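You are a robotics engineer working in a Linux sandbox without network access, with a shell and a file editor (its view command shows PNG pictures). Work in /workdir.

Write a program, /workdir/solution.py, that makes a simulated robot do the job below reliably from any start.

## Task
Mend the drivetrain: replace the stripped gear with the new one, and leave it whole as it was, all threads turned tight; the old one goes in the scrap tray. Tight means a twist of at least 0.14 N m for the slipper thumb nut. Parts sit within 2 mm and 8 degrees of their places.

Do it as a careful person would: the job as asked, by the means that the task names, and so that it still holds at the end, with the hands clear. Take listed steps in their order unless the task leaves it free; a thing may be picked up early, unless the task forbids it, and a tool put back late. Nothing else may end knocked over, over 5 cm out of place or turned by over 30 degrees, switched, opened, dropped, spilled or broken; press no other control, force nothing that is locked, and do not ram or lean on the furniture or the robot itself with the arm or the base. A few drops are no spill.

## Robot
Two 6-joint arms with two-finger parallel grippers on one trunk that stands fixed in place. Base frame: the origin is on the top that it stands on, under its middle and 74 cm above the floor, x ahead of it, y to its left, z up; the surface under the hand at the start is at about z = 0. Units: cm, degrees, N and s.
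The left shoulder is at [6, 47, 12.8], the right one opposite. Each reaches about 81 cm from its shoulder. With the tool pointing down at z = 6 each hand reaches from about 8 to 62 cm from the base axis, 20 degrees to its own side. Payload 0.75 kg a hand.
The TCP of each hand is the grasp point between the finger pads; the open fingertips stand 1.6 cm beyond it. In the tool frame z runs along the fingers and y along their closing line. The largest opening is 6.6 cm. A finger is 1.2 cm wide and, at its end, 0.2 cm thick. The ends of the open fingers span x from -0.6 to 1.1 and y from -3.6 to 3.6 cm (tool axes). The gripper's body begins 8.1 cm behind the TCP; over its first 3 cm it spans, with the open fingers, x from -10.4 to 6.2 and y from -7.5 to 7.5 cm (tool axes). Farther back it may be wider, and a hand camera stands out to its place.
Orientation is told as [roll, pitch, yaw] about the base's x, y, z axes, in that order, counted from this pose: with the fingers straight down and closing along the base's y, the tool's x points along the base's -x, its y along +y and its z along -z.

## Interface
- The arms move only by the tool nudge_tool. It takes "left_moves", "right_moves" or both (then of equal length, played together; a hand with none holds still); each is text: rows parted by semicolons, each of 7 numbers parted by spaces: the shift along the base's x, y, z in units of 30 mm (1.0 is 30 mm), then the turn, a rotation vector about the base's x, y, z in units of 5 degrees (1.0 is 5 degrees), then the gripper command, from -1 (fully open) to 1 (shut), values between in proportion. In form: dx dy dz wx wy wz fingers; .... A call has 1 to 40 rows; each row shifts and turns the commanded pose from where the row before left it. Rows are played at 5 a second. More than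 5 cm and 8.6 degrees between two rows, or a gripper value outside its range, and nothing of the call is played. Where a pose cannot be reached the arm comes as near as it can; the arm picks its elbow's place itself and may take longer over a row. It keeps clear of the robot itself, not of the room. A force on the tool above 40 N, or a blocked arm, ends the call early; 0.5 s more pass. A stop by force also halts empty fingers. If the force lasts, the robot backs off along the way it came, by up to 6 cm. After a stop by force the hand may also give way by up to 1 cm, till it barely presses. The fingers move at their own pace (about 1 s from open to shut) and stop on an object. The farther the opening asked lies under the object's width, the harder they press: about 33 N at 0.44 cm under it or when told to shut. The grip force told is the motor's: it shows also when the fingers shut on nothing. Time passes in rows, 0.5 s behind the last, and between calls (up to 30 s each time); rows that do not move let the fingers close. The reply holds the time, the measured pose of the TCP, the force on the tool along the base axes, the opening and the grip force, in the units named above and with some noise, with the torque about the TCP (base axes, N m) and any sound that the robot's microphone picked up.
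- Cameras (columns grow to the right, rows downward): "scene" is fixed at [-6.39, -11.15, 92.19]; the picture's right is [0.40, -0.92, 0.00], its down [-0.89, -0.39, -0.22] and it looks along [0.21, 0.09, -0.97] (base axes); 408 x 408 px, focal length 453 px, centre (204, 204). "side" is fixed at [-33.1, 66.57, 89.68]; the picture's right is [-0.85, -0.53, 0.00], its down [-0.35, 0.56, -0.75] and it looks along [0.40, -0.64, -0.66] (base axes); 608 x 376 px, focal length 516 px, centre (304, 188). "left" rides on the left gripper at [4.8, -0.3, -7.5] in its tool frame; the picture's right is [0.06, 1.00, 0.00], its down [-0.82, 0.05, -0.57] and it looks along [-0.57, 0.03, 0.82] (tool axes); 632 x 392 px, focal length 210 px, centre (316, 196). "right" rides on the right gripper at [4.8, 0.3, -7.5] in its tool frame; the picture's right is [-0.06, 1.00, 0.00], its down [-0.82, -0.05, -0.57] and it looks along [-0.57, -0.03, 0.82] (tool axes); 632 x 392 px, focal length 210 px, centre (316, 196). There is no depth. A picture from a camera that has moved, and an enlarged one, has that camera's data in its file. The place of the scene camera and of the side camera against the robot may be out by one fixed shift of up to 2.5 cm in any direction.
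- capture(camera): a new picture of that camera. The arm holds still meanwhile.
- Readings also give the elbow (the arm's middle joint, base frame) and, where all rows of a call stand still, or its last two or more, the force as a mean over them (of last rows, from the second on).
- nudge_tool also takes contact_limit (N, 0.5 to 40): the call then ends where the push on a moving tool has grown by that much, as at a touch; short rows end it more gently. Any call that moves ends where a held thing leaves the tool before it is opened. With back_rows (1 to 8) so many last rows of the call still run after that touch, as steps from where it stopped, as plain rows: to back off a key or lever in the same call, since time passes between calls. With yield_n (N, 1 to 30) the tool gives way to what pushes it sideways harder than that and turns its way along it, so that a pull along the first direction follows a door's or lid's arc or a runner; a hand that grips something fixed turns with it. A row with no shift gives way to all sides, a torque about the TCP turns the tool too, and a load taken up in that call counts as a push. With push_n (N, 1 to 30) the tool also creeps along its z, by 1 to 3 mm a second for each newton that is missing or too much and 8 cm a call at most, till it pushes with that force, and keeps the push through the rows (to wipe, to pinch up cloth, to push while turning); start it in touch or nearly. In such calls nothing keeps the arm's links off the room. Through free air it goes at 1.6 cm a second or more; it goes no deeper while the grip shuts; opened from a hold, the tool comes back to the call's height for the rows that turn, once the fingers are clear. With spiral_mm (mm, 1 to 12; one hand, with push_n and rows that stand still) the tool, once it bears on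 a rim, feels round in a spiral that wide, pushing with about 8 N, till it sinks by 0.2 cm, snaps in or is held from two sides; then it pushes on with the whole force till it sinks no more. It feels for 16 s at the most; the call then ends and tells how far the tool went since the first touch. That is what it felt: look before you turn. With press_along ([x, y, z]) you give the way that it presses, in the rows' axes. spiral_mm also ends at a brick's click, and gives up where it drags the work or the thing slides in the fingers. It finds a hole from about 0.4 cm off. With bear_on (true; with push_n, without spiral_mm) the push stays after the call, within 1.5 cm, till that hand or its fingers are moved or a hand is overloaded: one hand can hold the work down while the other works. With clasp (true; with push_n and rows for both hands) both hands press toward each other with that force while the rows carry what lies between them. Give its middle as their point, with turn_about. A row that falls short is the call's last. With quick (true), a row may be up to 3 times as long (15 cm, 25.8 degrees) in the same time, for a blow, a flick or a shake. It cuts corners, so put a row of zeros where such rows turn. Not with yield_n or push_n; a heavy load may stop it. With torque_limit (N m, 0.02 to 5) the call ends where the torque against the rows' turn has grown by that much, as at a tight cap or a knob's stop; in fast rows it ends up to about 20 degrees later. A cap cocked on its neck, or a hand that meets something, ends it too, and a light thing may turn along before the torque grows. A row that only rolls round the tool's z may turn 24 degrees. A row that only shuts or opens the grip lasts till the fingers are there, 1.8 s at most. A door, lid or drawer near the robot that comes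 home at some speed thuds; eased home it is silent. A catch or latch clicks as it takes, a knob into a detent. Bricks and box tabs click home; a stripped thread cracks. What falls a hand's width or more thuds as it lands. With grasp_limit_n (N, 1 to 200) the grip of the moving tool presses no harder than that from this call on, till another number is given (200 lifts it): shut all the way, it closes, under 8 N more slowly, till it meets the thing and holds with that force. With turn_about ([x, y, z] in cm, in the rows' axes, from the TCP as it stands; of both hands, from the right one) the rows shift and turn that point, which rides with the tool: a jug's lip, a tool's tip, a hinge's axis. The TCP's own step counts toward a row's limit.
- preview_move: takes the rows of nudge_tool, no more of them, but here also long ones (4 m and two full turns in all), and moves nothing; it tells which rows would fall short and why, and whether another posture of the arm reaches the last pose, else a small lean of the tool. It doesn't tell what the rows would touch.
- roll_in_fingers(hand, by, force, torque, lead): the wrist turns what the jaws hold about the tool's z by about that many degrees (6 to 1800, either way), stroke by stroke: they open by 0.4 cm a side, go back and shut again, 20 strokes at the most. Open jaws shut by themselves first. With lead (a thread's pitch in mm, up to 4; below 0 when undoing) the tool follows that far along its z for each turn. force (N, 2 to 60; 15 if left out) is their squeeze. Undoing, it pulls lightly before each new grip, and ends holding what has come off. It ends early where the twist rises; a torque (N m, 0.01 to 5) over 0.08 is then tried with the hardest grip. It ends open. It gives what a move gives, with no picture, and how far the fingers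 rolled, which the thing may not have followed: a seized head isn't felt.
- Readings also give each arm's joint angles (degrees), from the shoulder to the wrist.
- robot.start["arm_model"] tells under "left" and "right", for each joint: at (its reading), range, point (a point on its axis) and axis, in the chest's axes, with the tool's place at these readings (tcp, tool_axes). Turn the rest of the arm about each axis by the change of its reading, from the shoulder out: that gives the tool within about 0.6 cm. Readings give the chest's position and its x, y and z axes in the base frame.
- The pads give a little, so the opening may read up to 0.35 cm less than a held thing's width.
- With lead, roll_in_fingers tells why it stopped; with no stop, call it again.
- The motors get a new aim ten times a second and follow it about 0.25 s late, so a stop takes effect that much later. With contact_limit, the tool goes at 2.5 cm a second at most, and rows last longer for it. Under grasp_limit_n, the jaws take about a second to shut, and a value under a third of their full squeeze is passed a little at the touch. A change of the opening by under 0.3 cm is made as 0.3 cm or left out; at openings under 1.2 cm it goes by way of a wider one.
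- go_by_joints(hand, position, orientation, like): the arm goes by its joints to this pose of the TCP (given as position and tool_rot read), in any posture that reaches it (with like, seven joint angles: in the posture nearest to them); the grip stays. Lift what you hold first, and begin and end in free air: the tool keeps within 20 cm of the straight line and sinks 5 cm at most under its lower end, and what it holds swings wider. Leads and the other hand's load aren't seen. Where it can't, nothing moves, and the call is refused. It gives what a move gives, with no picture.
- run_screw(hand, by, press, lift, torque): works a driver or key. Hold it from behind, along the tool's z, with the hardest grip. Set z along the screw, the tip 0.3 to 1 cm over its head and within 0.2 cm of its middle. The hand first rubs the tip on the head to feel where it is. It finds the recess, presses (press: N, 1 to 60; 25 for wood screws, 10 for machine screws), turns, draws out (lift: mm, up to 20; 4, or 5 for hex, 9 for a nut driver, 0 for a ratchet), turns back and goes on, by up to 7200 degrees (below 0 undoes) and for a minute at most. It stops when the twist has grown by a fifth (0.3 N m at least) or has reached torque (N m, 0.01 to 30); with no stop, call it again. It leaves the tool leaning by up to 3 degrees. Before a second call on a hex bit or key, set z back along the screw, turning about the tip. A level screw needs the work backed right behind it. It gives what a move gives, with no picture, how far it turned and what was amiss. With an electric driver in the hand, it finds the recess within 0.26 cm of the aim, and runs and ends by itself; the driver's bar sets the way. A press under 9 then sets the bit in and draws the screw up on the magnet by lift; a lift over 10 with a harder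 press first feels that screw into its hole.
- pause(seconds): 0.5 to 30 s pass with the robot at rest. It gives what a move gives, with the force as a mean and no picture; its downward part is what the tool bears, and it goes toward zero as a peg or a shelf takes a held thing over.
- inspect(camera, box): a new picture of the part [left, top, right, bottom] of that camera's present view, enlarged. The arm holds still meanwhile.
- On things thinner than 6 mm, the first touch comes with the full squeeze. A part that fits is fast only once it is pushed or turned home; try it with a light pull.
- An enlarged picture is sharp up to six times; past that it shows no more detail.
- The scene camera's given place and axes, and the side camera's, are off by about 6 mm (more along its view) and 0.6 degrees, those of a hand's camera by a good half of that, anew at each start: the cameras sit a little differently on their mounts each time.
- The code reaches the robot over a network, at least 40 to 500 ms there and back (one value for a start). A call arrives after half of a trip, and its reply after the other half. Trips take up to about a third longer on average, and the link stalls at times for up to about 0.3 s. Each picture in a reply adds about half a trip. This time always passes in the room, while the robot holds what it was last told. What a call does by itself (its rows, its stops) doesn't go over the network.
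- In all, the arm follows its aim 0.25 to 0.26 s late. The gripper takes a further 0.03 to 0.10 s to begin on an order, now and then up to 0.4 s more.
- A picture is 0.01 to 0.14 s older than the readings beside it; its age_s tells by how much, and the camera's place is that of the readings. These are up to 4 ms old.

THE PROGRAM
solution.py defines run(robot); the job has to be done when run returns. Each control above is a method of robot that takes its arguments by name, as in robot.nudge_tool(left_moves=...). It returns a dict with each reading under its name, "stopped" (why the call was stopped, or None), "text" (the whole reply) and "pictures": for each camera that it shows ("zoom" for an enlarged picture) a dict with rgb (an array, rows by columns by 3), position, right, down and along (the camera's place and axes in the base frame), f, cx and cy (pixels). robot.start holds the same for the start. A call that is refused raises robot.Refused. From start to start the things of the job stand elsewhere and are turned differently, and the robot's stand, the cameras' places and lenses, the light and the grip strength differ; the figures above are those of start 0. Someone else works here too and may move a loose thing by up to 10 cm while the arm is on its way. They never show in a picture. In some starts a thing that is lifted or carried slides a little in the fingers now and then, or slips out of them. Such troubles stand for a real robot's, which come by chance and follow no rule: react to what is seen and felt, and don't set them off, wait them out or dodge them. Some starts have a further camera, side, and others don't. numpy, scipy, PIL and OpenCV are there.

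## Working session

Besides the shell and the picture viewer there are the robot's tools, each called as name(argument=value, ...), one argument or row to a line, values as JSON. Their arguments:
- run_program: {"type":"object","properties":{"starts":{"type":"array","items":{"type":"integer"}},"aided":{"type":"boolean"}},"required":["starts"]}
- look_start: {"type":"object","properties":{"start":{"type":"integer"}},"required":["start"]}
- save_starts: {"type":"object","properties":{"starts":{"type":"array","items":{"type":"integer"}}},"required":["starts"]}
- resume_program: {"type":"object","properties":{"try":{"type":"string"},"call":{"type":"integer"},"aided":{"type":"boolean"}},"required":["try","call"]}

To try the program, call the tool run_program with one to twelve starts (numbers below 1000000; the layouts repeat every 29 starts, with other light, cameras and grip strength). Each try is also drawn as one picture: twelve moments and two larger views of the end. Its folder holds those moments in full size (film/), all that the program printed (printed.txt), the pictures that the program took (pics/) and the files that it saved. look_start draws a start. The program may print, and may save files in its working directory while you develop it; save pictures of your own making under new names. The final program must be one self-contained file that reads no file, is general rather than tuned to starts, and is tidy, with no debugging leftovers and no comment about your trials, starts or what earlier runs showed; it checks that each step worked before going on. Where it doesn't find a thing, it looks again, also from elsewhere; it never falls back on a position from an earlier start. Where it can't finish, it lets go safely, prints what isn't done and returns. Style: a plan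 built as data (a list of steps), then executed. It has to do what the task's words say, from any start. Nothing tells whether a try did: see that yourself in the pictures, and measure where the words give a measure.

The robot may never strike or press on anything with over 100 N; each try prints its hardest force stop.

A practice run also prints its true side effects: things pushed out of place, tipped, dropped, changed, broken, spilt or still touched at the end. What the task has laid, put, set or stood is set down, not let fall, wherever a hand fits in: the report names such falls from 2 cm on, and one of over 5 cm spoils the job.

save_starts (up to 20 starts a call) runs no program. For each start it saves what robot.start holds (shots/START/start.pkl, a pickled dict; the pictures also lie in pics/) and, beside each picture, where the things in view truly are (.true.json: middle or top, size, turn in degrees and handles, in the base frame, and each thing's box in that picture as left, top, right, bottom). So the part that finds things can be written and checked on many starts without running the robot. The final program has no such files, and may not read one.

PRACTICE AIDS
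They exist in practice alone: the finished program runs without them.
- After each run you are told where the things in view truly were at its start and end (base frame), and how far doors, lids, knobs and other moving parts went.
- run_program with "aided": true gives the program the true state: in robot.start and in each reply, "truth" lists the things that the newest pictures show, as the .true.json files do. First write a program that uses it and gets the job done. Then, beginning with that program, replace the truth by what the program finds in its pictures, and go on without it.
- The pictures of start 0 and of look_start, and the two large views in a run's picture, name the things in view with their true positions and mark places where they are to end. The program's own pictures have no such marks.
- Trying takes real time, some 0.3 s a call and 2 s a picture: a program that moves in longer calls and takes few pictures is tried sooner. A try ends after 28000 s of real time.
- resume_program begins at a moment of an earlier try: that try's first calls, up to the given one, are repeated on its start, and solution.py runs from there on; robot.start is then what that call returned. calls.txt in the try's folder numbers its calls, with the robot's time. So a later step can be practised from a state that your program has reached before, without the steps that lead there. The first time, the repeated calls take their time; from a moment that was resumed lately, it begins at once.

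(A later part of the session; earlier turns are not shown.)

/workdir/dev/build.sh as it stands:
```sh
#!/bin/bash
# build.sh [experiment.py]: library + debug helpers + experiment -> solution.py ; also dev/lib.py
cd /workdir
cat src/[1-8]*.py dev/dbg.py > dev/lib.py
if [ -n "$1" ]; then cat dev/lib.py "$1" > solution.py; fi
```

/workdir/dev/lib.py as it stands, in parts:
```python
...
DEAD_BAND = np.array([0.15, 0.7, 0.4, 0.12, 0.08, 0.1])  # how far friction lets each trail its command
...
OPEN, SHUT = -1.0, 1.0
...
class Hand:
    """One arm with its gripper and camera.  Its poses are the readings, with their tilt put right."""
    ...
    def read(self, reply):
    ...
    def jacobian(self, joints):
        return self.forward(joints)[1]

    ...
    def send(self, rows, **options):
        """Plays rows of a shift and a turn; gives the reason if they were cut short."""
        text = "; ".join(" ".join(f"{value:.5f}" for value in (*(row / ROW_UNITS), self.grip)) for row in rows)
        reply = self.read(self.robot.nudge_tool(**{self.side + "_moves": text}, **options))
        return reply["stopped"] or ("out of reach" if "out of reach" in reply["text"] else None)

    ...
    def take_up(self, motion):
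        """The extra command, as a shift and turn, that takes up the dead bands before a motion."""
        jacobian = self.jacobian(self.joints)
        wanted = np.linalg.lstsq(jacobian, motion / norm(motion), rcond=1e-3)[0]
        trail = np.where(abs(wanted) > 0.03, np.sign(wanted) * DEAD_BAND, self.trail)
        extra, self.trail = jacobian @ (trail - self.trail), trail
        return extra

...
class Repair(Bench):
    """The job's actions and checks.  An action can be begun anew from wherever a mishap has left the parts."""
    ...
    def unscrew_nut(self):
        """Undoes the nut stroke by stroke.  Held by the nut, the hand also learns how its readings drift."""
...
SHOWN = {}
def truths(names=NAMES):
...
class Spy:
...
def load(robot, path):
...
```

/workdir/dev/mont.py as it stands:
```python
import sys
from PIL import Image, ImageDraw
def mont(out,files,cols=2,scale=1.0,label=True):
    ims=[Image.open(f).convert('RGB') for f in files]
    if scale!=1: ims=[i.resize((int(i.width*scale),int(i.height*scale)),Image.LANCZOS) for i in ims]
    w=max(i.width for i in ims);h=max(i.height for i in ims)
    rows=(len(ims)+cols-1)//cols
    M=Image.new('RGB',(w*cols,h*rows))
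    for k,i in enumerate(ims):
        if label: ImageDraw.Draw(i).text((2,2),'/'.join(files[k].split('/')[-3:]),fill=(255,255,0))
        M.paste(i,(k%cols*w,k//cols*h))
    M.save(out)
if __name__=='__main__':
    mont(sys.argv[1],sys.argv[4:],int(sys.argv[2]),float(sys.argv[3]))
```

```bash
cd /workdir && cat runs/050_start6003/printed.txt | tail -5 | cut -c1-300; cat runs/047_start6002/printed.txt; ls runs/047_start6002/pics | grep png | tr '\n' ' '; echo; sed -n 150,260p runs/047_start6002/calls.txt | tr '\n' ';'; grep -n "=====" runs/048_start6002/printed.txt
```

```text
right_elbow: [14.79, -24.48, 31.5]
right joints allow a turn abou
mot[19.8, -2.2, 4.5] y-69 t0 sli[19.8, 1.2, 9.5] y-27 t90 str[19.3, -0.7, 8.0] y-76 t0 new[18.2, 19.0, 1.9] y-96 t0
321.1 [19.13, 0.38, 13.14] [1.8, 21.3, 30.3] gap 0.0 grip 11.3 F [-1.6, -4.9, -1.6] mot[19.8, -2.2, 4.5] y-69 t0 sli[19.8, 1.2, 9.5] y-27 t90 str[19.3, -0.7, 8.0] y-76 t0 new[18.2, 19.0, 1.9] y-96 t0
mot[19.8, -2.2, 4.5] y-69 t0 sli[19.8, 1.2, 9.5] y-27 t90 str[19.3, -0.7, 8.0] y-76 t0 new[18.2, 19.0, 1.9] y-96 t0
Done: find where the cameras sit on the hands.
Done: find the motor unit and the scrap tray.
Done: unscrew the thumb nut.
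Done: set the nut aside.
Done: lift the stripped gear off.
Trying to put the stripped gear in the scrap tray: the stripped gear has slipped from the fingers.
Done: put the stripped gear in the scrap tray.
Done: fit the new gear.
Done: start the nut on its thread.
Done: turn the nut tight.
Done: take the hands clear.
000_left.png 000_right.png 000_scene.png 000_side.png 002_left.png 005_left.png 007_right.png 010_right.png 011_scene.png 014_right.png 015_right.png 018_right.png 022_zoom.png 024_zoom.png 032_zoom.png 042_zoom.png 050_zoom.png 058_zoom.png 067_zoom.png 075_zoom.png 082_zoom.png 090_zoom.png 099_zoom.png 106_zoom.png 113_zoom.png 122_zoom.png 128_zoom.png 135_zoom.png 142_zoom.png 151_zoom.png 160_zoom.png 171_zoom.png 179_zoom.png 184_right.png 187_zoom.png 202_zoom.png 207_zoom.png 211_zoom.png 214_zoom.png 217_zoom.png 220_zoom.png 225_zoom.png 226_zoom.png 227_right.png 228_zoom.png 229_zoom.png 230_zoom.png 234_zoom.png 235_left.png 238_left.png 239_zoom.png 241_zoom.png 243_zoom.png 245_zoom.png 248_zoom.png 251_zoom.png 255_zoom.png 256_zoom.png 260_zoom.png 261_zoom.png 268_zoom.png 269_zoom.png 276_zoom.png 277_zoom.png 290_zoom.png 293_zoom.png 294_zoom.png 301_zoom.png 303_zoom.png 306_zoom.png 309_zoom.png 312_zoom.png 316_zoom.png 317_zoom.png 320_zoom.png 321_zoom.png 326_zoom.png 327_zoom.png 343_zoom.png 344_zoom.png 351_zoom.png 352_zoom.png 365_zoom.png 366_zoom.png 368_zoom.png 378_zoom.png 387_zoom.png 397_zoom.png 406_zoom.png 416_zoom.png 426_zoom.png 436_zoom.png 445_zoom.png 455_zoom.png 464_zoom.png 474_zoom.png 483_zoom.png 492_zoom.png 502_zoom.png 511_zoom.png 521_zoom.png 541_zoom.png 552_zoom.png 553_zoom.png 
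150 303.8 s capture;151 305.9 s nudge_tool;152 307.3 s nudge_tool;153 307.7 s inspect;154 309.1 s nudge_tool;155 310.1 s nudge_tool;156 311.1 s nudge_tool;157 312.1 s nudge_tool;158 313.1 s nudge_tool;159 314.1 s nudge_tool;160 315.1 s nudge_tool;161 316.0 s nudge_tool;162 317.0 s nudge_tool;163 318.0 s nudge_tool;164 319.1 s nudge_tool;165 320.5 s nudge_tool;166 322.5 s nudge_tool;167 322.8 s inspect;168 324.6 s nudge_tool;169 326.6 s nudge_tool;170 330.4 s nudge_tool;171 331.4 s nudge_tool;172 331.7 s inspect;173 333.8 s nudge_tool;174 334.8 s nudge_tool;175 335.0 s inspect;176 336.9 s nudge_tool;177 337.9 s nudge_tool;178 338.2 s inspect;179 340.5 s nudge_tool;180 344.5 s nudge_tool;181 344.8 s inspect;182 346.3 s nudge_tool;183 349.1 s nudge_tool;184 349.3 s inspect;185 352.7 s nudge_tool;186 354.7 s nudge_tool;187 356.4 s nudge_tool;188 356.7 s inspect;189 357.2 s inspect;190 357.8 s capture;191 358.8 s inspect;192 359.3 s inspect;193 359.9 s inspect;194 361.9 s nudge_tool;195 365.1 s nudge_tool;196 366.1 s nudge_tool;197 366.4 s inspect;198 366.9 s capture;199 369.3 s nudge_tool;200 369.6 s capture;201 371.1 s inspect;202 374.0 s nudge_tool;203 374.2 s inspect;204 377.7 s nudge_tool;205 378.0 s inspect;206 379.9 s nudge_tool;207 380.1 s inspect;208 381.8 s nudge_tool;209 382.8 s nudge_tool;210 383.1 s inspect;211 385.2 s nudge_tool;212 387.2 s nudge_tool;213 387.5 s inspect;214 389.5 s nudge_tool;215 391.5 s nudge_tool;216 391.8 s inspect;217 392.4 s inspect;218 394.0 s nudge_tool;219 395.6 s nudge_tool;220 396.8 s nudge_tool;221 397.1 s inspect;222 397.6 s inspect;223 399.1 s nudge_tool;224 400.1 s nudge_tool;225 401.1 s nudge_tool;226 402.3 s nudge_tool;227 403.2 s nudge_tool;228 404.2 s nudge_tool;229 404.5 s inspect;230 405.0 s inspect;231 406.3 s nudge_tool;232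 407.5 s nudge_tool;233 408.4 s nudge_tool;234 409.9 s nudge_tool;235 410.9 s nudge_tool;236 411.2 s inspect;237 411.7 s inspect;238 413.0 s nudge_tool;239 414.0 s nudge_tool;240 415.0 s nudge_tool;241 416.0 s nudge_tool;242 416.9 s nudge_tool;243 417.9 s nudge_tool;244 418.9 s nudge_tool;245 419.9 s nudge_tool;246 420.9 s nudge_tool;247 421.9 s nudge_tool;248 423.0 s nudge_tool;249 424.0 s nudge_tool;250 424.3 s inspect;251 426.1 s nudge_tool;252 428.3 s nudge_tool;253 428.6 s inspect;254 429.2 s inspect;255 430.8 s nudge_tool;256 434.7 s nudge_tool;257 435.7 s nudge_tool;258 437.7 s nudge_tool;259 439.5 s nudge_tool;260 439.8 s inspect;5:===== seat_cameras c8 t11 mot[19.5, -5.8, 4.5] y-59 t0 sli[18.6, -4.5, 9.2] y-59 t0 str[18.6, -4.5, 8.0] y-59 t0 new[17.1, 14.5, 1.9] y-94 t0
10:===== survey c15 t20 
164:===== unscrew_nut c147 t300 
186:===== set_nut_aside c169 t326 
200:===== lift_old_gear c184 t348 
224:===== scrap_old_gear c207 t375 
279:===== fit_new_gear c269 t444 
333:===== start_nut c330 t518 
549:===== tighten_nut c508 t830 
551:===== clear_hands c509 t834 
```

View /workdir/runs/047_start6002/film.png

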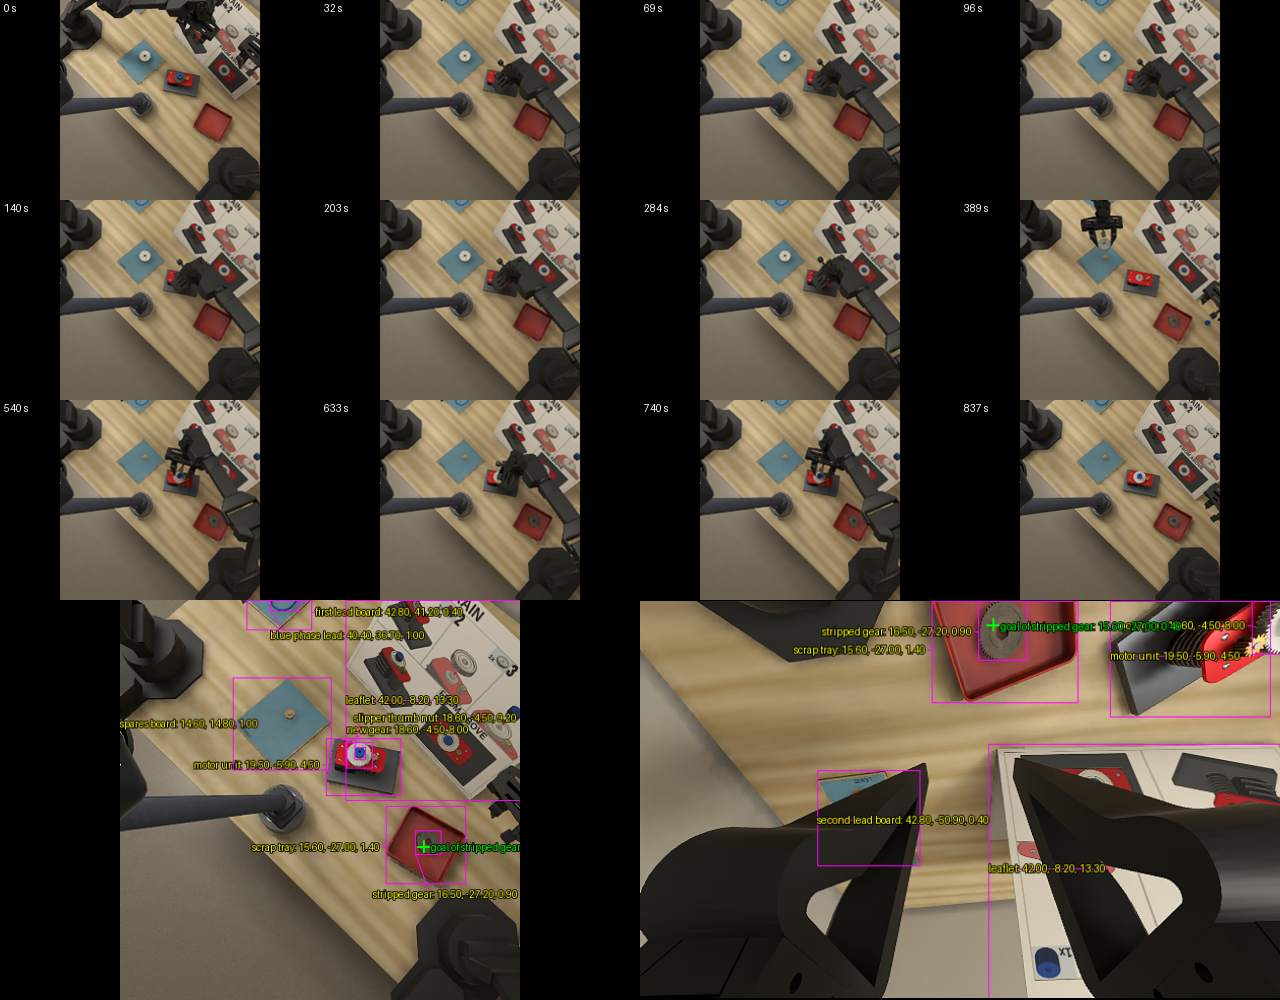

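```bash
cd /workdir && P=runs/047_start6002/pics; python3 dev/mont.py dev/m.png 3 0.66 $P/211_zoom.png $P/214_zoom.png $P/217_zoom.png $P/220_zoom.png $P/225_zoom.png $P/226_zoom.png; sed -n 186,226p runs/048_start6002/printed.txt | cut -c1-220
cat > dev/peek.py <<'EOF'
def run(robot):
    r = robot.start
    def say(r):
        LAST.update(r); SHOWN.clear()
        print(r['time_s'], r['right_position'], r['right_tool_rot'], 'gap', r['right_finger_gap'], 'grip', r['right_grasp_force'], 'F', r['right_ft_force'], truths())
    print(r.get('stopped'), [l for l in r['text'].split('\n') if 'left_' not in l and 'joint' not in l])
    r2 = robot.capture(camera='right'); LAST.update(r2); SHOWN.clear(); print(truths())
EOF
dev/build.sh dev/peek.py
```

```text
===== set_nut_aside c169 t326 
c170 t328 gap r [ 26.271 -37.967   4.092] yaw -20.0 lean 19.4 J1 13.5 F [ 2.  1. -3.] Mz -0.04 gap 6.57 
  grip [18.2 -3.9  8.5] -43 4 ease 0.30
c171 t330 rise 9.41 r [ 26.365 -37.936  13.224] yaw -19.9 lean 19.7 J1 13.5 F [ 0.  1. -6.] Mz -0.06 gap 6.57 
   go r [18.3 -3.9 14.6] in 1.0 n 2  [-0.16  0.05  0.03  0.47  0.2   0.31]
  see v028 r motor unit [18.2  -3.88  0.36] lean [0. 0.] yaw -54.8 share 1.00 228 tilt [-2.1 -0.6]
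   go r [18.3 -3.9 12. ] in 0.2 n 2  [ 0.02 -0.04  0.   -0.15  0.06 -0.18]
  see v029 r motor unit [18.18 -3.85  0.35] lean [-0. -0.] yaw -54.9 share 1.00 208 tilt [-2.2 -0.5]
   go r [18.2 -3.9  9.5] in 0.15 n 3  [-0.1   0.01  0.09  0.14 -0.22 -0.22]
  see v030 r motor unit [18.18 -3.82  0.35] lean [-0.  0.] yaw -54.9 share 0.99 171 tilt [-2.1 -0.5]
c182 t345 gap r [18.209 -3.92   8.333] yaw -42.9 lean 4.1 J1 71.9 F [ 4. 12.  0.] Mz 0.05 gap 4.88 
  grasp stripped gear [-0.09  0.06 -0.48] lean [-0.  0.] yaw -12.0 gap 4.88
c183 t348 rise 2.40 r [18.241 -3.796 10.753] yaw -42.9 lean 4.1 J1 71.9 F [ 3.  7. -3.] Mz 0.06 gap 4.88 str[18.7, -4.3, 10.4] y-66 t0
  load v031 stripped gear [ 0.01  0.01 -0.53] lean [ 0.2 -0.9] yaw -19.8 share 0.96 87 gap 4.88 
===== lift_old_gear c184 t348 
c185 t350 rise 2.75 r [18.219 -3.747 13.423] yaw -43.0 lean 5.1 J1 71.9 F [ 1.  2. -5.] Mz -0.02 gap 4.88 str[18.6, -4.2, 13.1] y-66 t0
   go r [ 17.6 -27.6  14.6] in 1.0 n 2  [ 0.03  0.11  0.24  0.47 -0.58  0.22]
  see v032 r scrap tray [ 15.2  -26.53   0.17] lean [-0.  0.] yaw 106.7 share 1.00 73 tilt [-2.   0.2]
   go r [ 15.3 -26.6   9.3] in 0.6 n 1  [-0.1   0.12 -0.1   0.03  0.02 -0.23]
  see v033 r scrap tray [ 15.2  -26.33   0.19] lean [0. 0.] yaw 106.6 share 1.00 73 tilt [-2.   0.1]
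  load v034 stripped gear [ 0.01  0.   -0.53] lean [0.2 0.6] yaw -19.3 share 0.87 79 gap 4.88 str[15.6, -27.2, 8.1] y-43 t1
   go r [ 15.1 -26.3   3.2] in 0.5 n 1  [ 0.13 -0.01 -0.02 -0.27  0.31  0.1 ]
c193 t360 step -0.15 r [ 15.001 -26.32    1.884] yaw -19.7 lean 4.7 J1 61.2 F [-1.  0.  4.] Mz 0.07 gap 4.88 str[15.3, -26.9, 1.8] y-43 t1
c194 t361 step -0.15 r [ 15.049 -26.327   1.753] yaw -19.8 lean 4.7 J1 61.6 F [-0. -1.  4.] Mz -0.02 gap 4.88 str[15.4, -27.0, 1.6] y-43 t0
c195 t362 step -0.15 r [ 15.007 -26.182   1.644] yaw -19.9 lean 4.7 J1 61.6 F [-1. -0.  4.] Mz 0.08 gap 4.88 str[15.3, -26.8, 1.5] y-43 t0
c196 t363 step -0.15 r [ 14.954 -26.269   1.464] yaw -19.9 lean 4.7 J1 61.6 F [-1. -1.  2.] Mz -0.04 gap 4.88 str[15.3, -26.9, 1.3] y-43 t1
c197 t364 step -0.15 r [ 15.013 -26.313   1.344] yaw -19.9 lean 4.7 J1 61.4 F [-0.  0.  5.] Mz 0.03 gap 4.88 str[15.4, -27.0, 1.2] y-43 t1
c198 t365 step -0.15 r [ 15.032 -26.314   1.144] yaw -19.7 lean 4.7 J1 61.2 F [0. 1. 4.] Mz 0.06 gap 4.88 str[15.4, -26.9, 1.0] y-43 t1
c199 t366 step -0.15 r [ 15.032 -26.284   1.064] yaw -19.8 lean 4.7 J1 61.2 F [-3. -5. 13.] Mz 0.08 gap 4.88 str[15.4, -26.9, 0.9] y-43 t1
c200 t368 step -0.15 r [ 15.032 -26.264   1.064] yaw -19.8 lean 4.7 J1 61.2 F [-3. -7. 17.] Mz 0.12 gap 4.88 
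c201 t368 step -0.15 r [ 15.042 -26.252   1.054] yaw -19.8 lean 4.7 J1 61.2 F [ -4. -10.  21.] Mz 0.13 gap 4.88 
c202 t370 sank True in 10 r [ 14.976 -26.319   1.104] yaw -20.3 lean 4.7 J1 61.2 F [-1. -4.  1.] Mz 0.01 gap 4.88 str[15.3, -27.0, 1.0] y-43 t1
c203 t371 gap r [ 14.902 -26.436   1.105] yaw -20.3 lean 5.1 J1 61.2 F [-1. -3.  2.] Mz -0.06 gap 5.76 str[15.4, -26.7, 0.9] y-43 t0
c204 t373 rise 3.00 r [ 15.132 -26.073   4.464] yaw -19.7 lean 4.8 J1 61.2 F [ 1.  1. -7.] Mz -0.04 gap 5.77 str[15.3, -26.9, 0.9] y-44 t0
c205 t375 rise 9.04 r [ 15.292 -25.918  13.404] yaw -19.9 lean 4.9 J1 61.0 F [ 2.  1. -6.] Mz -0.02 gap 5.77 
  see v035 r scrap tray [ 15.26 -26.13   0.23] lean [0. 0.] yaw 106.6 share 1.00 125 tilt [-2. -0.]
  see v036 r stripped gear [ 15.   -26.33   0.45] lean [-0.5 -0.2] yaw -40.5 share 1.00 93 tilt [-2. -0.]
  SEEN stripped gear on scrap tray [-0.115  0.301  0.215]
===== scrap_old_gear c207 t375 
   go r [ 22.  -32.   23.1] in 1.0 n 1  [-0.24 -0.29  0.55  0.1  -2.18  0.37]
   go l [21.4  4.  22. ] in 1.0 n 2  [-0.08  0.12 -0.12  0.09  0.2  -0.03]
```

View /workdir/dev/m.png

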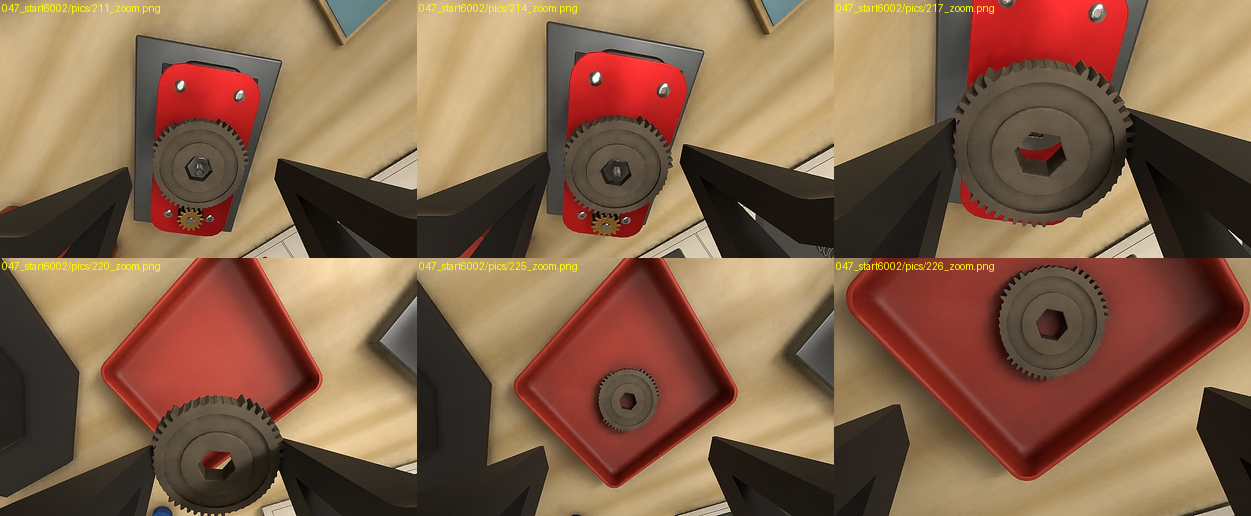

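resume_program(
  try="047_start6002",
  call=185,
  aided=true,
)

```text
start 6002: the program ran to its end; ended at 353 s after 1 calls; force stops 0; side effects: sp worn was dropped, not set down; picture: runs/051_start6002/film.png
truly, at the start (base frame, cm): motor unit middle [19.5, -5.8, 4.5], turned -59.0 degrees; new gear middle [17.1, 14.5, 1.9], turned -94.0 degrees; slipper thumb nut middle [18.6, -4.5, 9.2], turned -59.0 degrees; stripped gear middle [18.6, -4.5, 8.0], turned -59.0 degrees; scrap top [15.6, -27.0, 0.4], turned -77.0 degrees; leaflet middle [42.0, -8.2, 13.3], turned -97.0 degrees; spares board middle [14.6, 14.7, 1.0], turned -94.0 degrees; scrap tray middle [15.6, -27.0, 1.4], turned -77.0 degrees; orange phase lead middle [40.4, -50.9, 1.0]; blue phase lead middle [40.4, 36.7, 1.0]; second lead board middle [42.8, -50.9, 0.4], turned -90.0 degrees
truly, at the end (base frame, cm): motor unit middle [19.5, -5.8, 4.5], turned -59.0 degrees; new gear middle [17.1, 14.5, 1.9], turned -94.0 degrees; slipper thumb nut middle [25.9, -38.2, 0.7], turned -1.0 degrees; stripped gear middle [16.5, -27.2, 0.9], turned -37.0 degrees; scrap top [15.6, -27.0, 0.4], turned -77.0 degrees; scrap tray middle [15.6, -27.0, 1.4], turned -77.0 degrees; blue phase lead middle [40.4, 36.7, 1.0]; spares board middle [14.6, 14.7, 1.0], turned -94.0 degrees; yellow phase lead middle [40.3, 45.7, 1.0]; first lead board middle [42.8, 41.2, 0.4], turned -90.0 degrees; leaflet middle [42.0, -8.2, 13.3], turned -97.0 degrees; orange phase lead middle [40.4, -50.9, 1.0]; second lead board middle [42.8, -50.9, 0.4], turned -90.0 degrees; orange bullet plug middle [49.6, -53.1, 1.3], turned -90.0 degrees
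stopped in row 6 (right hand): the held thing left the tool; the commanded pose is now the measured one ['time_s: 352.7', 'right_position: [16.08, -27.31, 12.06]', 'right_tool_rot: [1.9, 6.3, -19.9]', 'right_ft_force: [-0.4, -2.1, -1.3]', 'right_moment: [0.25, -0.09, -0.04]', 'right_finger_gap: 0.0', 'right_grasp_force: 0.1', 'right_elbow: [2.7, -52.1, 42.8]', 'chest position: [0.02, -0.01, 12.81]', 'chest axes: [[1.0, 0.0, 0.0], [0.0, 1.0, 0.0], [0.0, 0.0, 1.0]]', 'heard: thud', 'stopped in row 6 (right hand): the held thing left the tool; the commanded pose is now the measured one']
mot[19.5, -5.8, 4.5] y-59 t0 sli[25.9, -38.2, 0.7] y-1 t0 str[16.5, -27.2, 0.9] y-37 t0 new[17.1, 14.5, 1.9] y-94 t0
```

resume_program(
  try="047_start6003",
  call=144,
  aided=true,
)

```text
start 6003: the program ran to its end; ended at 319 s after 1 calls; force stops 0; side effects: none; picture: runs/052_start6003/film.png
truly, at the start (base frame, cm): motor unit middle [19.8, -2.2, 4.5], turned -69.0 degrees; new gear middle [18.2, 19.0, 1.9], turned -96.0 degrees; slipper thumb nut middle [19.3, -0.7, 9.2], turned -69.0 degrees; stripped gear middle [19.3, -0.7, 8.0], turned -69.0 degrees; scrap top [16.3, -24.1, 0.4], turned -67.0 degrees; leaflet middle [43.0, 0.1, 13.3], turned -78.0 degrees; spares board middle [15.7, 19.2, 1.0], turned -96.0 degrees; scrap tray middle [16.3, -24.1, 1.4], turned -67.0 degrees; blue phase lead middle [40.4, 41.7, 1.0]; first lead board middle [42.8, 46.2, 0.4], turned -90.0 degrees; orange phase lead middle [40.4, -45.9, 1.0]; orange bullet plug middle [49.6, -43.7, 1.3], turned -90.0 degrees; second lead board middle [42.8, -45.9, 0.4], turned -90.0 degrees; yellow phase lead middle [40.3, 50.7, 1.0]
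truly, at the end (base frame, cm): motor unit middle [19.8, -2.2, 4.5], turned -69.0 degrees; new gear middle [18.2, 19.0, 1.9], turned -96.0 degrees; slipper thumb nut middle [19.8, 1.2, 9.5], turned -27.0 degrees; stripped gear middle [19.3, -0.7, 8.0], turned -76.0 degrees; scrap top [16.3, -24.1, 0.4], turned -67.0 degrees; leaflet middle [43.0, 0.1, 13.3], turned -78.0 degrees; spares board middle [15.7, 19.2, 1.0], turned -96.0 degrees; scrap tray middle [16.3, -24.1, 1.4], turned -67.0 degrees; blue phase lead middle [40.4, 41.7, 1.0]; first lead board middle [42.8, 46.2, 0.4], turned -90.0 degrees; yellow phase lead middle [40.3, 50.7, 1.0]; blue bullet plug middle [49.5, 39.5, 1.3], turned -90.0 degrees; blue bullet plug middle [49.5, 43.9, 1.3], turned -90.0 degrees; yellow bullet plug middle [49.5, 48.5, 1.3], turned -90.0 degrees; yellow bullet plug middle [49.5, 52.9, 1.3], turned -90.0 degrees
stopped in row 10 (right hand): the held thing left the tool; the commanded pose is now the measured one ['time_s: 318.6', 'right_position: [19.11, 0.35, 13.18]', 'right_tool_rot: [1.8, 21.4, 30.3]', 'right_ft_force: [-3.0, -7.8, -2.4]', 'right_moment: [0.16, -0.08, -0.04]', 'right_finger_gap: 0.0', 'right_grasp_force: 0.1', 'right_elbow: [14.79, -24.48, 31.5]', 'chest position: [-0.01, -0.01, 12.82]', 'chest axes: [[1.0, 0.0, 0.0], [0.0, 1.0, 0.0], [0.0, 0.0, 1.0]]', 'stopped in row 10 (right hand): the held thing left the tool; the commanded pose is now the measured one']
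mot[19.8, -2.2, 4.5] y-69 t0 sli[19.8, 1.2, 9.5] y-27 t90 str[19.3, -0.7, 8.0] y-76 t0 new[18.2, 19.0, 1.9] y-96 t0
```

```bash
cd /workdir && cat > dev/peek.py <<'EOF'
def run(robot):
    job = Repair(Spy(robot)) if 'arm_model' in robot.start else None
    print(job is not None, list(robot.start.keys()))
    def say(r, tag=''):
        LAST.update(r); SHOWN.clear()
        print(tag, r['time_s'], r['right_position'], 'gap', r['right_finger_gap'], 'grip', r['right_grasp_force'], 'F', r['right_ft_force'], truths(['slipper thumb nut']), r.get('stopped'))
    st = pickle.load(open('/workdir/runs/048_start6003/unscrew_nut.state', 'rb'))['job']['right']
    h = Hand.__new__(Hand); h.__dict__.update(st); h.robot = robot; h.load = None; h.read(robot.start); h.grip = SHUT
    h.take_up(np.r_[0, 0, 0, 0, 0, 1.0])
    print('trail', h.trail)
    motion = np.r_[0, 0, 2.0, 0, 0, 0]
    jac = h.jacobian(h.joints); wanted = np.linalg.lstsq(jac, motion, rcond=1e-3)[0]
    extra = np.where(abs(wanted) > 0.02, np.sign(wanted) * DEAD_BAND - h.trail, 0)
    total = motion + jac @ extra
    print('wanted', wanted, 'extra', extra, 'total', total)
    for k in range(10):
        h.send([total / 10]); say(h.reply, k)
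EOF
dev/build.sh dev/peek.py
```

```text
(no output)
```

resume_program(
  try="047_start6003",
  call=143,
  aided=true,
)

```text
start 6003: the program crashed; ended at 315 s after 0 calls; force stops 0; side effects: sp nut is still touched; picture: runs/053_start6003/film.png
truly, at the start (base frame, cm): motor unit middle [19.8, -2.2, 4.5], turned -69.0 degrees; new gear middle [18.2, 19.0, 1.9], turned -96.0 degrees; slipper thumb nut middle [19.3, -0.7, 9.2], turned -69.0 degrees; stripped gear middle [19.3, -0.7, 8.0], turned -69.0 degrees; scrap top [16.3, -24.1, 0.4], turned -67.0 degrees; leaflet middle [43.0, 0.1, 13.3], turned -78.0 degrees; spares board middle [15.7, 19.2, 1.0], turned -96.0 degrees; scrap tray middle [16.3, -24.1, 1.4], turned -67.0 degrees; blue phase lead middle [40.4, 41.7, 1.0]; first lead board middle [42.8, 46.2, 0.4], turned -90.0 degrees; orange phase lead middle [40.4, -45.9, 1.0]; orange bullet plug middle [49.6, -43.7, 1.3], turned -90.0 degrees; second lead board middle [42.8, -45.9, 0.4], turned -90.0 degrees; yellow phase lead middle [40.3, 50.7, 1.0]
truly, at the end (base frame, cm): motor unit middle [19.8, -2.2, 4.5], turned -69.0 degrees; new gear middle [18.2, 19.0, 1.9], turned -96.0 degrees; slipper thumb nut middle [19.3, -0.7, 9.7], turned 23.0 degrees; stripped gear middle [19.3, -0.7, 8.0], turned -77.0 degrees; scrap top [16.3, -24.1, 0.4], turned -67.0 degrees; spares board middle [15.7, 19.2, 1.0], turned -96.0 degrees; leaflet middle [43.0, 0.1, 13.3], turned -78.0 degrees; scrap tray middle [16.3, -24.1, 1.4], turned -67.0 degrees; blue phase lead middle [40.4, 41.7, 1.0]; first lead board middle [42.8, 46.2, 0.4], turned -90.0 degrees; yellow phase lead middle [40.3, 50.7, 1.0]; blue bullet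 plug middle [49.5, 39.5, 1.3], turned -90.0 degrees; blue bullet plug middle [49.5, 43.9, 1.3], turned -90.0 degrees; yellow bullet plug middle [49.5, 48.5, 1.3], turned -90.0 degrees; yellow bullet plug middle [49.5, 52.9, 1.3], turned -90.0 degrees
Traceback (most recent call last):
  File "solution.py", line 1416, in run
    job = Repair(Spy(robot)) if 'arm_model' in robot.start else None
          ~~~~~~^^^^^^^^^^^^
  File "solution.py", line 942, in __init__
    super().__init__(robot)
    ~~~~~~~~~~~~~~~~^^^^^^^
  File "solution.py", line 746, in __init__
    self.robot, self.left, self.right = robot, Hand(robot, "left"), Hand(robot, "right")
                                               ~~~~^^^^^^^^^^^^^^^
  File "solution.py", line 509, in __init__
    self.pictures = [robot.start["pictures"][side]]
                     ~~~~~~~~~~~~~~~~~~~~~~~^^^^^^
KeyError: 'left'
```

```bash
cd /workdir && sed -i '2,3d' dev/peek.py && dev/build.sh dev/peek.py
```

```text
(no output)
```

resume_program(
  try="047_start6003",
  call=143,
  aided=true,
)

```text
start 6003: the program ran to its end; ended at 326 s after 10 calls; force stops 0; side effects: sp nut is still touched; picture: runs/054_start6003/film.png
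truly, at the start (base frame, cm): motor unit middle [19.8, -2.2, 4.5], turned -69.0 degrees; new gear middle [18.2, 19.0, 1.9], turned -96.0 degrees; slipper thumb nut middle [19.3, -0.7, 9.2], turned -69.0 degrees; stripped gear middle [19.3, -0.7, 8.0], turned -69.0 degrees; scrap top [16.3, -24.1, 0.4], turned -67.0 degrees; leaflet middle [43.0, 0.1, 13.3], turned -78.0 degrees; spares board middle [15.7, 19.2, 1.0], turned -96.0 degrees; scrap tray middle [16.3, -24.1, 1.4], turned -67.0 degrees; blue phase lead middle [40.4, 41.7, 1.0]; first lead board middle [42.8, 46.2, 0.4], turned -90.0 degrees; orange phase lead middle [40.4, -45.9, 1.0]; orange bullet plug middle [49.6, -43.7, 1.3], turned -90.0 degrees; second lead board middle [42.8, -45.9, 0.4], turned -90.0 degrees; yellow phase lead middle [40.3, 50.7, 1.0]
truly, at the end (base frame, cm): motor unit middle [19.8, -2.2, 4.5], turned -69.0 degrees; new gear middle [18.2, 19.0, 1.9], turned -96.0 degrees; slipper thumb nut middle [19.4, -0.2, 11.1], turned 21.0 degrees; stripped gear middle [19.3, -0.7, 8.0], turned -77.0 degrees; scrap top [16.3, -24.1, 0.4], turned -67.0 degrees; leaflet middle [43.0, 0.1, 13.3], turned -78.0 degrees; spares board middle [15.7, 19.2, 1.0], turned -96.0 degrees; scrap tray middle [16.3, -24.1, 1.4], turned -67.0 degrees; blue phase lead middle [40.4, 41.7, 1.0]; first lead board middle [42.8, 46.2, 0.4], turned -90.0 degrees; yellow phase lead middle [40.3, 50.7, 1.0]; blue bullet plug middle [49.5, 39.5, 1.3], turned -90.0 degrees; blue bullet plug middle [49.5, 43.9, 1.3], turned -90.0 degrees; yellow bullet plug middle [49.5, 48.5, 1.3], turned -90.0 degrees; yellow bullet plug middle [49.5, 52.9, 1.3], turned -90.0 degrees
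trail [ 0.15  0.7  -0.4  -0.12  0.08 -0.1 ]
wanted [-0.    -0.419 -3.073  0.19   3.376  0.912] extra [ 0.   -1.4   0.    0.24  0.    0.2 ] total [-0.055  0.076  3.206  1.325 -0.319 -0.203]
0 315.6 [19.01, 0.01, 10.82] gap 2.16 grip 5.8 F [-8.8, -24.3, -3.1] sli[19.3, -0.7, 9.7] y25 t2 None
1 317.0 [19.1, 0.28, 11.23] gap 2.16 grip 5.8 F [-2.0, -7.2, -0.2] sli[19.4, -0.4, 10.1] y25 t2 None
2 318.1 [19.14, 0.27, 11.31] gap 2.16 grip 5.4 F [-6.3, -16.1, -3.2] sli[19.4, -0.4, 10.2] y25 t2 None
3 319.2 [19.13, 0.24, 11.36] gap 2.16 grip 5.3 F [-4.5, -11.8, -5.4] sli[19.4, -0.4, 10.3] y25 t2 None
4 320.3 [19.13, 0.25, 11.7] gap 2.16 grip 6.2 F [-4.3, -11.1, -4.9] sli[19.4, -0.5, 10.6] y25 t2 None
5 321.4 [19.14, 0.28, 11.73] gap 2.16 grip 5.6 F [0.0, 0.2, -4.2] sli[19.4, -0.4, 10.6] y25 t2 None
6 322.5 [19.15, 0.3, 12.15] gap 2.16 grip 5.5 F [-4.4, -9.3, -4.4] sli[19.4, -0.4, 11.0] y25 t2 None
7 323.7 [19.17, 0.39, 12.85] gap 2.17 grip 3.2 F [-5.5, -11.8, -6.2] sli[19.5, -0.3, 10.7] y21 t7 None
8 324.8 [19.13, 0.38, 13.15] gap 2.16 grip 3.0 F [-6.2, -14.3, -4.7] sli[19.4, -0.3, 11.0] y21 t7 None
9 325.9 [19.13, 0.47, 13.21] gap 2.16 grip 2.9 F [5.8, 15.4, 1.8] sli[19.4, -0.2, 11.1] y21 t7 None
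```

```bash
cd /workdir && cat dev/sl.py; grep -l "slipped" runs/*/printed.txt | tr '\n' ' '; for r in 046_start5002 046_start5007 045_start4009; do echo "--- $r"; grep -B9 -A7 "has slipped" runs/$r/printed.txt | cut -c1-200; done
```

```text
import glob,re,sys
import numpy as np
for f in sorted(sum([glob.glob('runs/%s_start*/printed.txt'%n) for n in sys.argv[1:]],[])):
    last=None; out=[]
    for i,l in enumerate(open(f)):
        m=re.match(r'  (grasp|load v\d+) (nut|new gear|stripped gear) \[(.*?)\]',l)
        if m:
            p=np.array(m[3].split(),float)
            if m[1]!='grasp' and last is not None and np.linalg.norm(p-last)>0.3: out.append('%d:%s %s%s'%(i,m[2],'(first) ' if first else '',(p-last).round(2)))
            last=p; first=m[1]=='grasp'
    if out: print(f[5:-12], out)
runs/033_start11/printed.txt runs/033_start7/printed.txt runs/033_start8/printed.txt runs/037_start1012/printed.txt runs/038_start1013/printed.txt runs/038_start1014/printed.txt runs/038_start1015/printed.txt runs/038_start1016/printed.txt runs/038_start1017/printed.txt runs/038_start1018/printed.txt runs/038_start1019/printed.txt runs/038_start1020/printed.txt runs/045_start4009/printed.txt runs/046_start5001/printed.txt runs/046_start5006/printed.txt runs/047_start6002/printed.txt --- 046_start5002
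--- 046_start5007
--- 045_start4009
  see v028 r motor unit [16.41 -5.91 -0.46] lean [ 0. -0.] yaw -88.7 share 0.98 226 tilt [1.3 2.1]
   go r [16.6 -6.5 11. ] in 0.2 n 1  [-0.08  0.09 -0.11  0.07  0.18 -0.15]
  see v029 r motor unit [16.24 -5.87 -0.45] lean [ 0. -0.] yaw -88.4 share 0.99 223 tilt [1.1 1.9]
   go r [16.4 -6.5  8.5] in 0.15 n 2  [ 0.07 -0.02  0.02 -0.24 -0.03 -0.12]
  see v030 r motor unit [16.14 -5.8  -0.41] lean [0. 0.] yaw -88.0 share 1.00 215 tilt [1.  1.7]
c183 t321 gap r [16.197 -5.857  7.562] yaw -77.2 lean 36.1 J1 67.0 F [ 2. -1.  4.] Mz 0.13 gap 4.86 
  grasp stripped gear [-0.07 -0.04 -0.47] lean [-0. -0.] yaw -10.9 gap 4.86
  !! c184 stopped in row 11 (right hand): the held thing left the tool; the commanded pose is now the measured one None []
c184 t325 rise 2.40 r [17.432 -5.977  9.305] yaw -78.8 lean 36.1 J1 65.5 F [-0. -2.  0.] Mz -0.17 gap 1.94 
Trying to lift the stripped gear off: the stripped gear has slipped from the fingers.
c185 t326 gap r [17.269 -5.999  9.294] yaw -78.2 lean 36.3 J1 65.7 F [0. 3. 2.] Mz 0.04 gap 6.6 
c186 t328 rise 4.21 r [17.287 -5.974 13.391] yaw -78.3 lean 36.0 J1 65.7 F [ 1.  1. -7.] Mz -0.15 gap 6.6 
  see v031 r motor unit [16.36 -5.87 -0.46] lean [-0. -0.] yaw -88.7 share 0.99 228 tilt [1.2 2. ]
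  see v034 r stripped gear WIDE [16.04 -5.88  6.89] lean [ 0.5 -1. ] yaw 24.7 share 0.70 81 tilt [1.2 2. ]
  SEEN stripped gear on motor unit [-0.    -0.324  7.345]
c191 t332 gap r [17.304 -5.929 13.545] yaw -78.3 lean 36.5 J1 65.7 F [ 0.  2. -6.] Mz -0.14 gap 6.6 
  grip [16.4 -5.9  7.6] -77 36 ease 0.07
```

```bash
cd /workdir && ls -d runs/038*; cat dev/f2.py | head -40; python3 dev/mont.py dev/m.png 4 0.75 $(for d in runs/038*; do ls $d/film/*scene* 2>/dev/null | tail -1; done) || ls runs/038_start*/film | head -30
```

```text
runs/038_start1013
runs/038_start1014
runs/038_start1015
runs/038_start1016
runs/038_start1017
runs/038_start1018
runs/038_start1019
runs/038_start1020
from trk0 import *
import pickle
np.set_printoptions(suppress=True,linewidth=200,precision=3)
MOUNT={s:pose(Rot.from_euler('xyz',[-35.11,0,90-k*3.43],degrees=True).as_matrix(),[4.79,-.28*k,-7.51]) for s,k in (('left',1),('right',-1))}
def fing(m):
    ax,bx,ay,cx,cy,dx,dy,th=m; P=[];T=[]
    for s in (1,-1):
        A=np.array([ax,s*ay,1.6]);B=np.array([bx,s*ay,1.6]);C=np.array([cx,s*cy,-2.5]);D=np.array([dx,s*dy,-.5]);A2=A+[0,s*th,0]
        for a,b,n,lo,hi in ((D,A2,14,0,.9),(A,B,10,.15,.85),(B,C,14,.05,1)):
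            u=np.linspace(lo,hi,n)[:,None]; P.append(a+u*(b-a)); T.append(np.tile(s*(b-a)/np.linalg.norm(b-a),(n,1)))
    return np.vstack(P),np.vstack(T)
def meas(p,M,P,T,reach):
    uv=proj(p,M,P);t=proj(p,M,P+.01*T)-uv;t/=np.linalg.norm(t,axis=1)[:,None];n=np.c_[-t[:,1],t[:,0]]
    s=np.arange(-reach-2,reach+2.01,.5)
    xy=uv[:,None,None]+s[None,:,None,None]*n[:,None,None]+np.array([-1,0,1.])[None,None,:,None]*t[:,None,None]-.5
    prof=cv2.remap(p['rgb'][...,0].astype(np.float32),xy.reshape(len(P),-1,2).astype(np.float32),None,cv2.INTER_LINEAR).reshape(len(P),len(s),3).mean(2)
    g=gaussian_filter1d(prof,1.5,axis=1,order=1)[:,3:-3]; s=s[3:-3]
    k=g.argmax(1); i=np.arange(len(P)); kk=np.clip(k,1,len(s)-2);a,b,c=g[i,kk-1],g[i,kk],g[i,kk+1]
    d=s[kk]+.25*(a-c)/np.minimum(a-2*b+c,-1e-6)
    return uv+d[:,None]*n,n,(k==kk)&(b>8)
D=[(s,pickle.load(open(f'../shots/{st}/start.pkl','rb'))['pictures'][s]) for st in range(40) for s in ('left','right')]
m=np.array([.68,-.36,3.4,-.7,3.4,1.3,4.2,.15]); X=np.zeros((len(D),6))
def Mof(s,x): return inv(MOUNT[s]@step(np.r_[x[:3],0,0,0]))
def grid(s,p,P,T):
    M=Mof(s,np.zeros(3)); uv=proj(p,M,P);t=proj(p,M,P+.01*T)-uv;t/=np.linalg.norm(t,axis=1)[:,None];n=np.c_[-t[:,1],t[:,0]]
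    g=np.log(cv2.GaussianBlur(p['rgb'][...,0].astype(np.float32),(0,0),.8)+10)
    G=np.stack(np.meshgrid(*[np.arange(-.8,.81,.05)]*2,np.arange(-.8,.81,.2)),-1).reshape(-1,3)
    q=ap(M,P)[None]-G[:,None]; u=q[...,:2]/q[...,2:]*p['f']+[p['cx']-.5,p['cy']-.5]
    f=lambda u:cv2.remap(g,u.astype(np.float32),None,cv2.INTER_LINEAR)
    sc=np.clip(f(u+1.5*n)-f(u-1.5*n),0,.4).mean(1); return G[sc.argmax()]
for it,reach in enumerate((4,4,3,3,2,2)):
    P,T=fing(m); me=[]
    for i,(s,p) in enumerate(D):
        if it<3: X[i,:3]=grid(s,p,P,T)
        for _ in range(2):
            uv,n,ok=meas(p,Mof(s,X[i]),P,T,reach)
            X[i,:3]=least_squares(lambda x:((proj(p,Mof(s,x),P)-uv)*n).sum(1)[ok],X[i,:3],loss='cauchy',f_scale=max(.5,reach/5)).x
        me.append((uv,n,ok))
    def res(y):
        P,_=fing(y[:8]); r=[];Y=X[:,:3]+y[8:].reshape(-1,3)
runs/038_start1013/film:
00_0s.png
01_22s.png
02_41s.png
03_66s.png
04_90s.png
05_113s.png
06_137s.png
07_174s.png
08_223s.png
09_278s.png
10_323s.png
11_387s.png

runs/038_start1014/film:
00_0s.png
01_48s.png
02_101s.png
03_163s.png
04_263s.png
05_403s.png
06_536s.png
07_686s.png
08_849s.png
09_1046s.png
10_1291s.png
11_1515s.png

runs/038_start1015/film:
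00_0s.pngTraceback (most recent call last):
  File "/workdir/dev/mont.py", line 14, in <module>
    mont(sys.argv[1],sys.argv[4:],int(sys.argv[2]),float(sys.argv[3]))
    ~~~~^^^^^^^^^^^^^^^^^^^^^^^^^^^^^^^^^^^^^^^^^^^^^^^^^^^^^^^^^^^^^^
  File "/workdir/dev/mont.py", line 6, in mont
    w=max(i.width for i in ims);h=max(i.height for i in ims)
ValueError: max() iterable argument is empty
```

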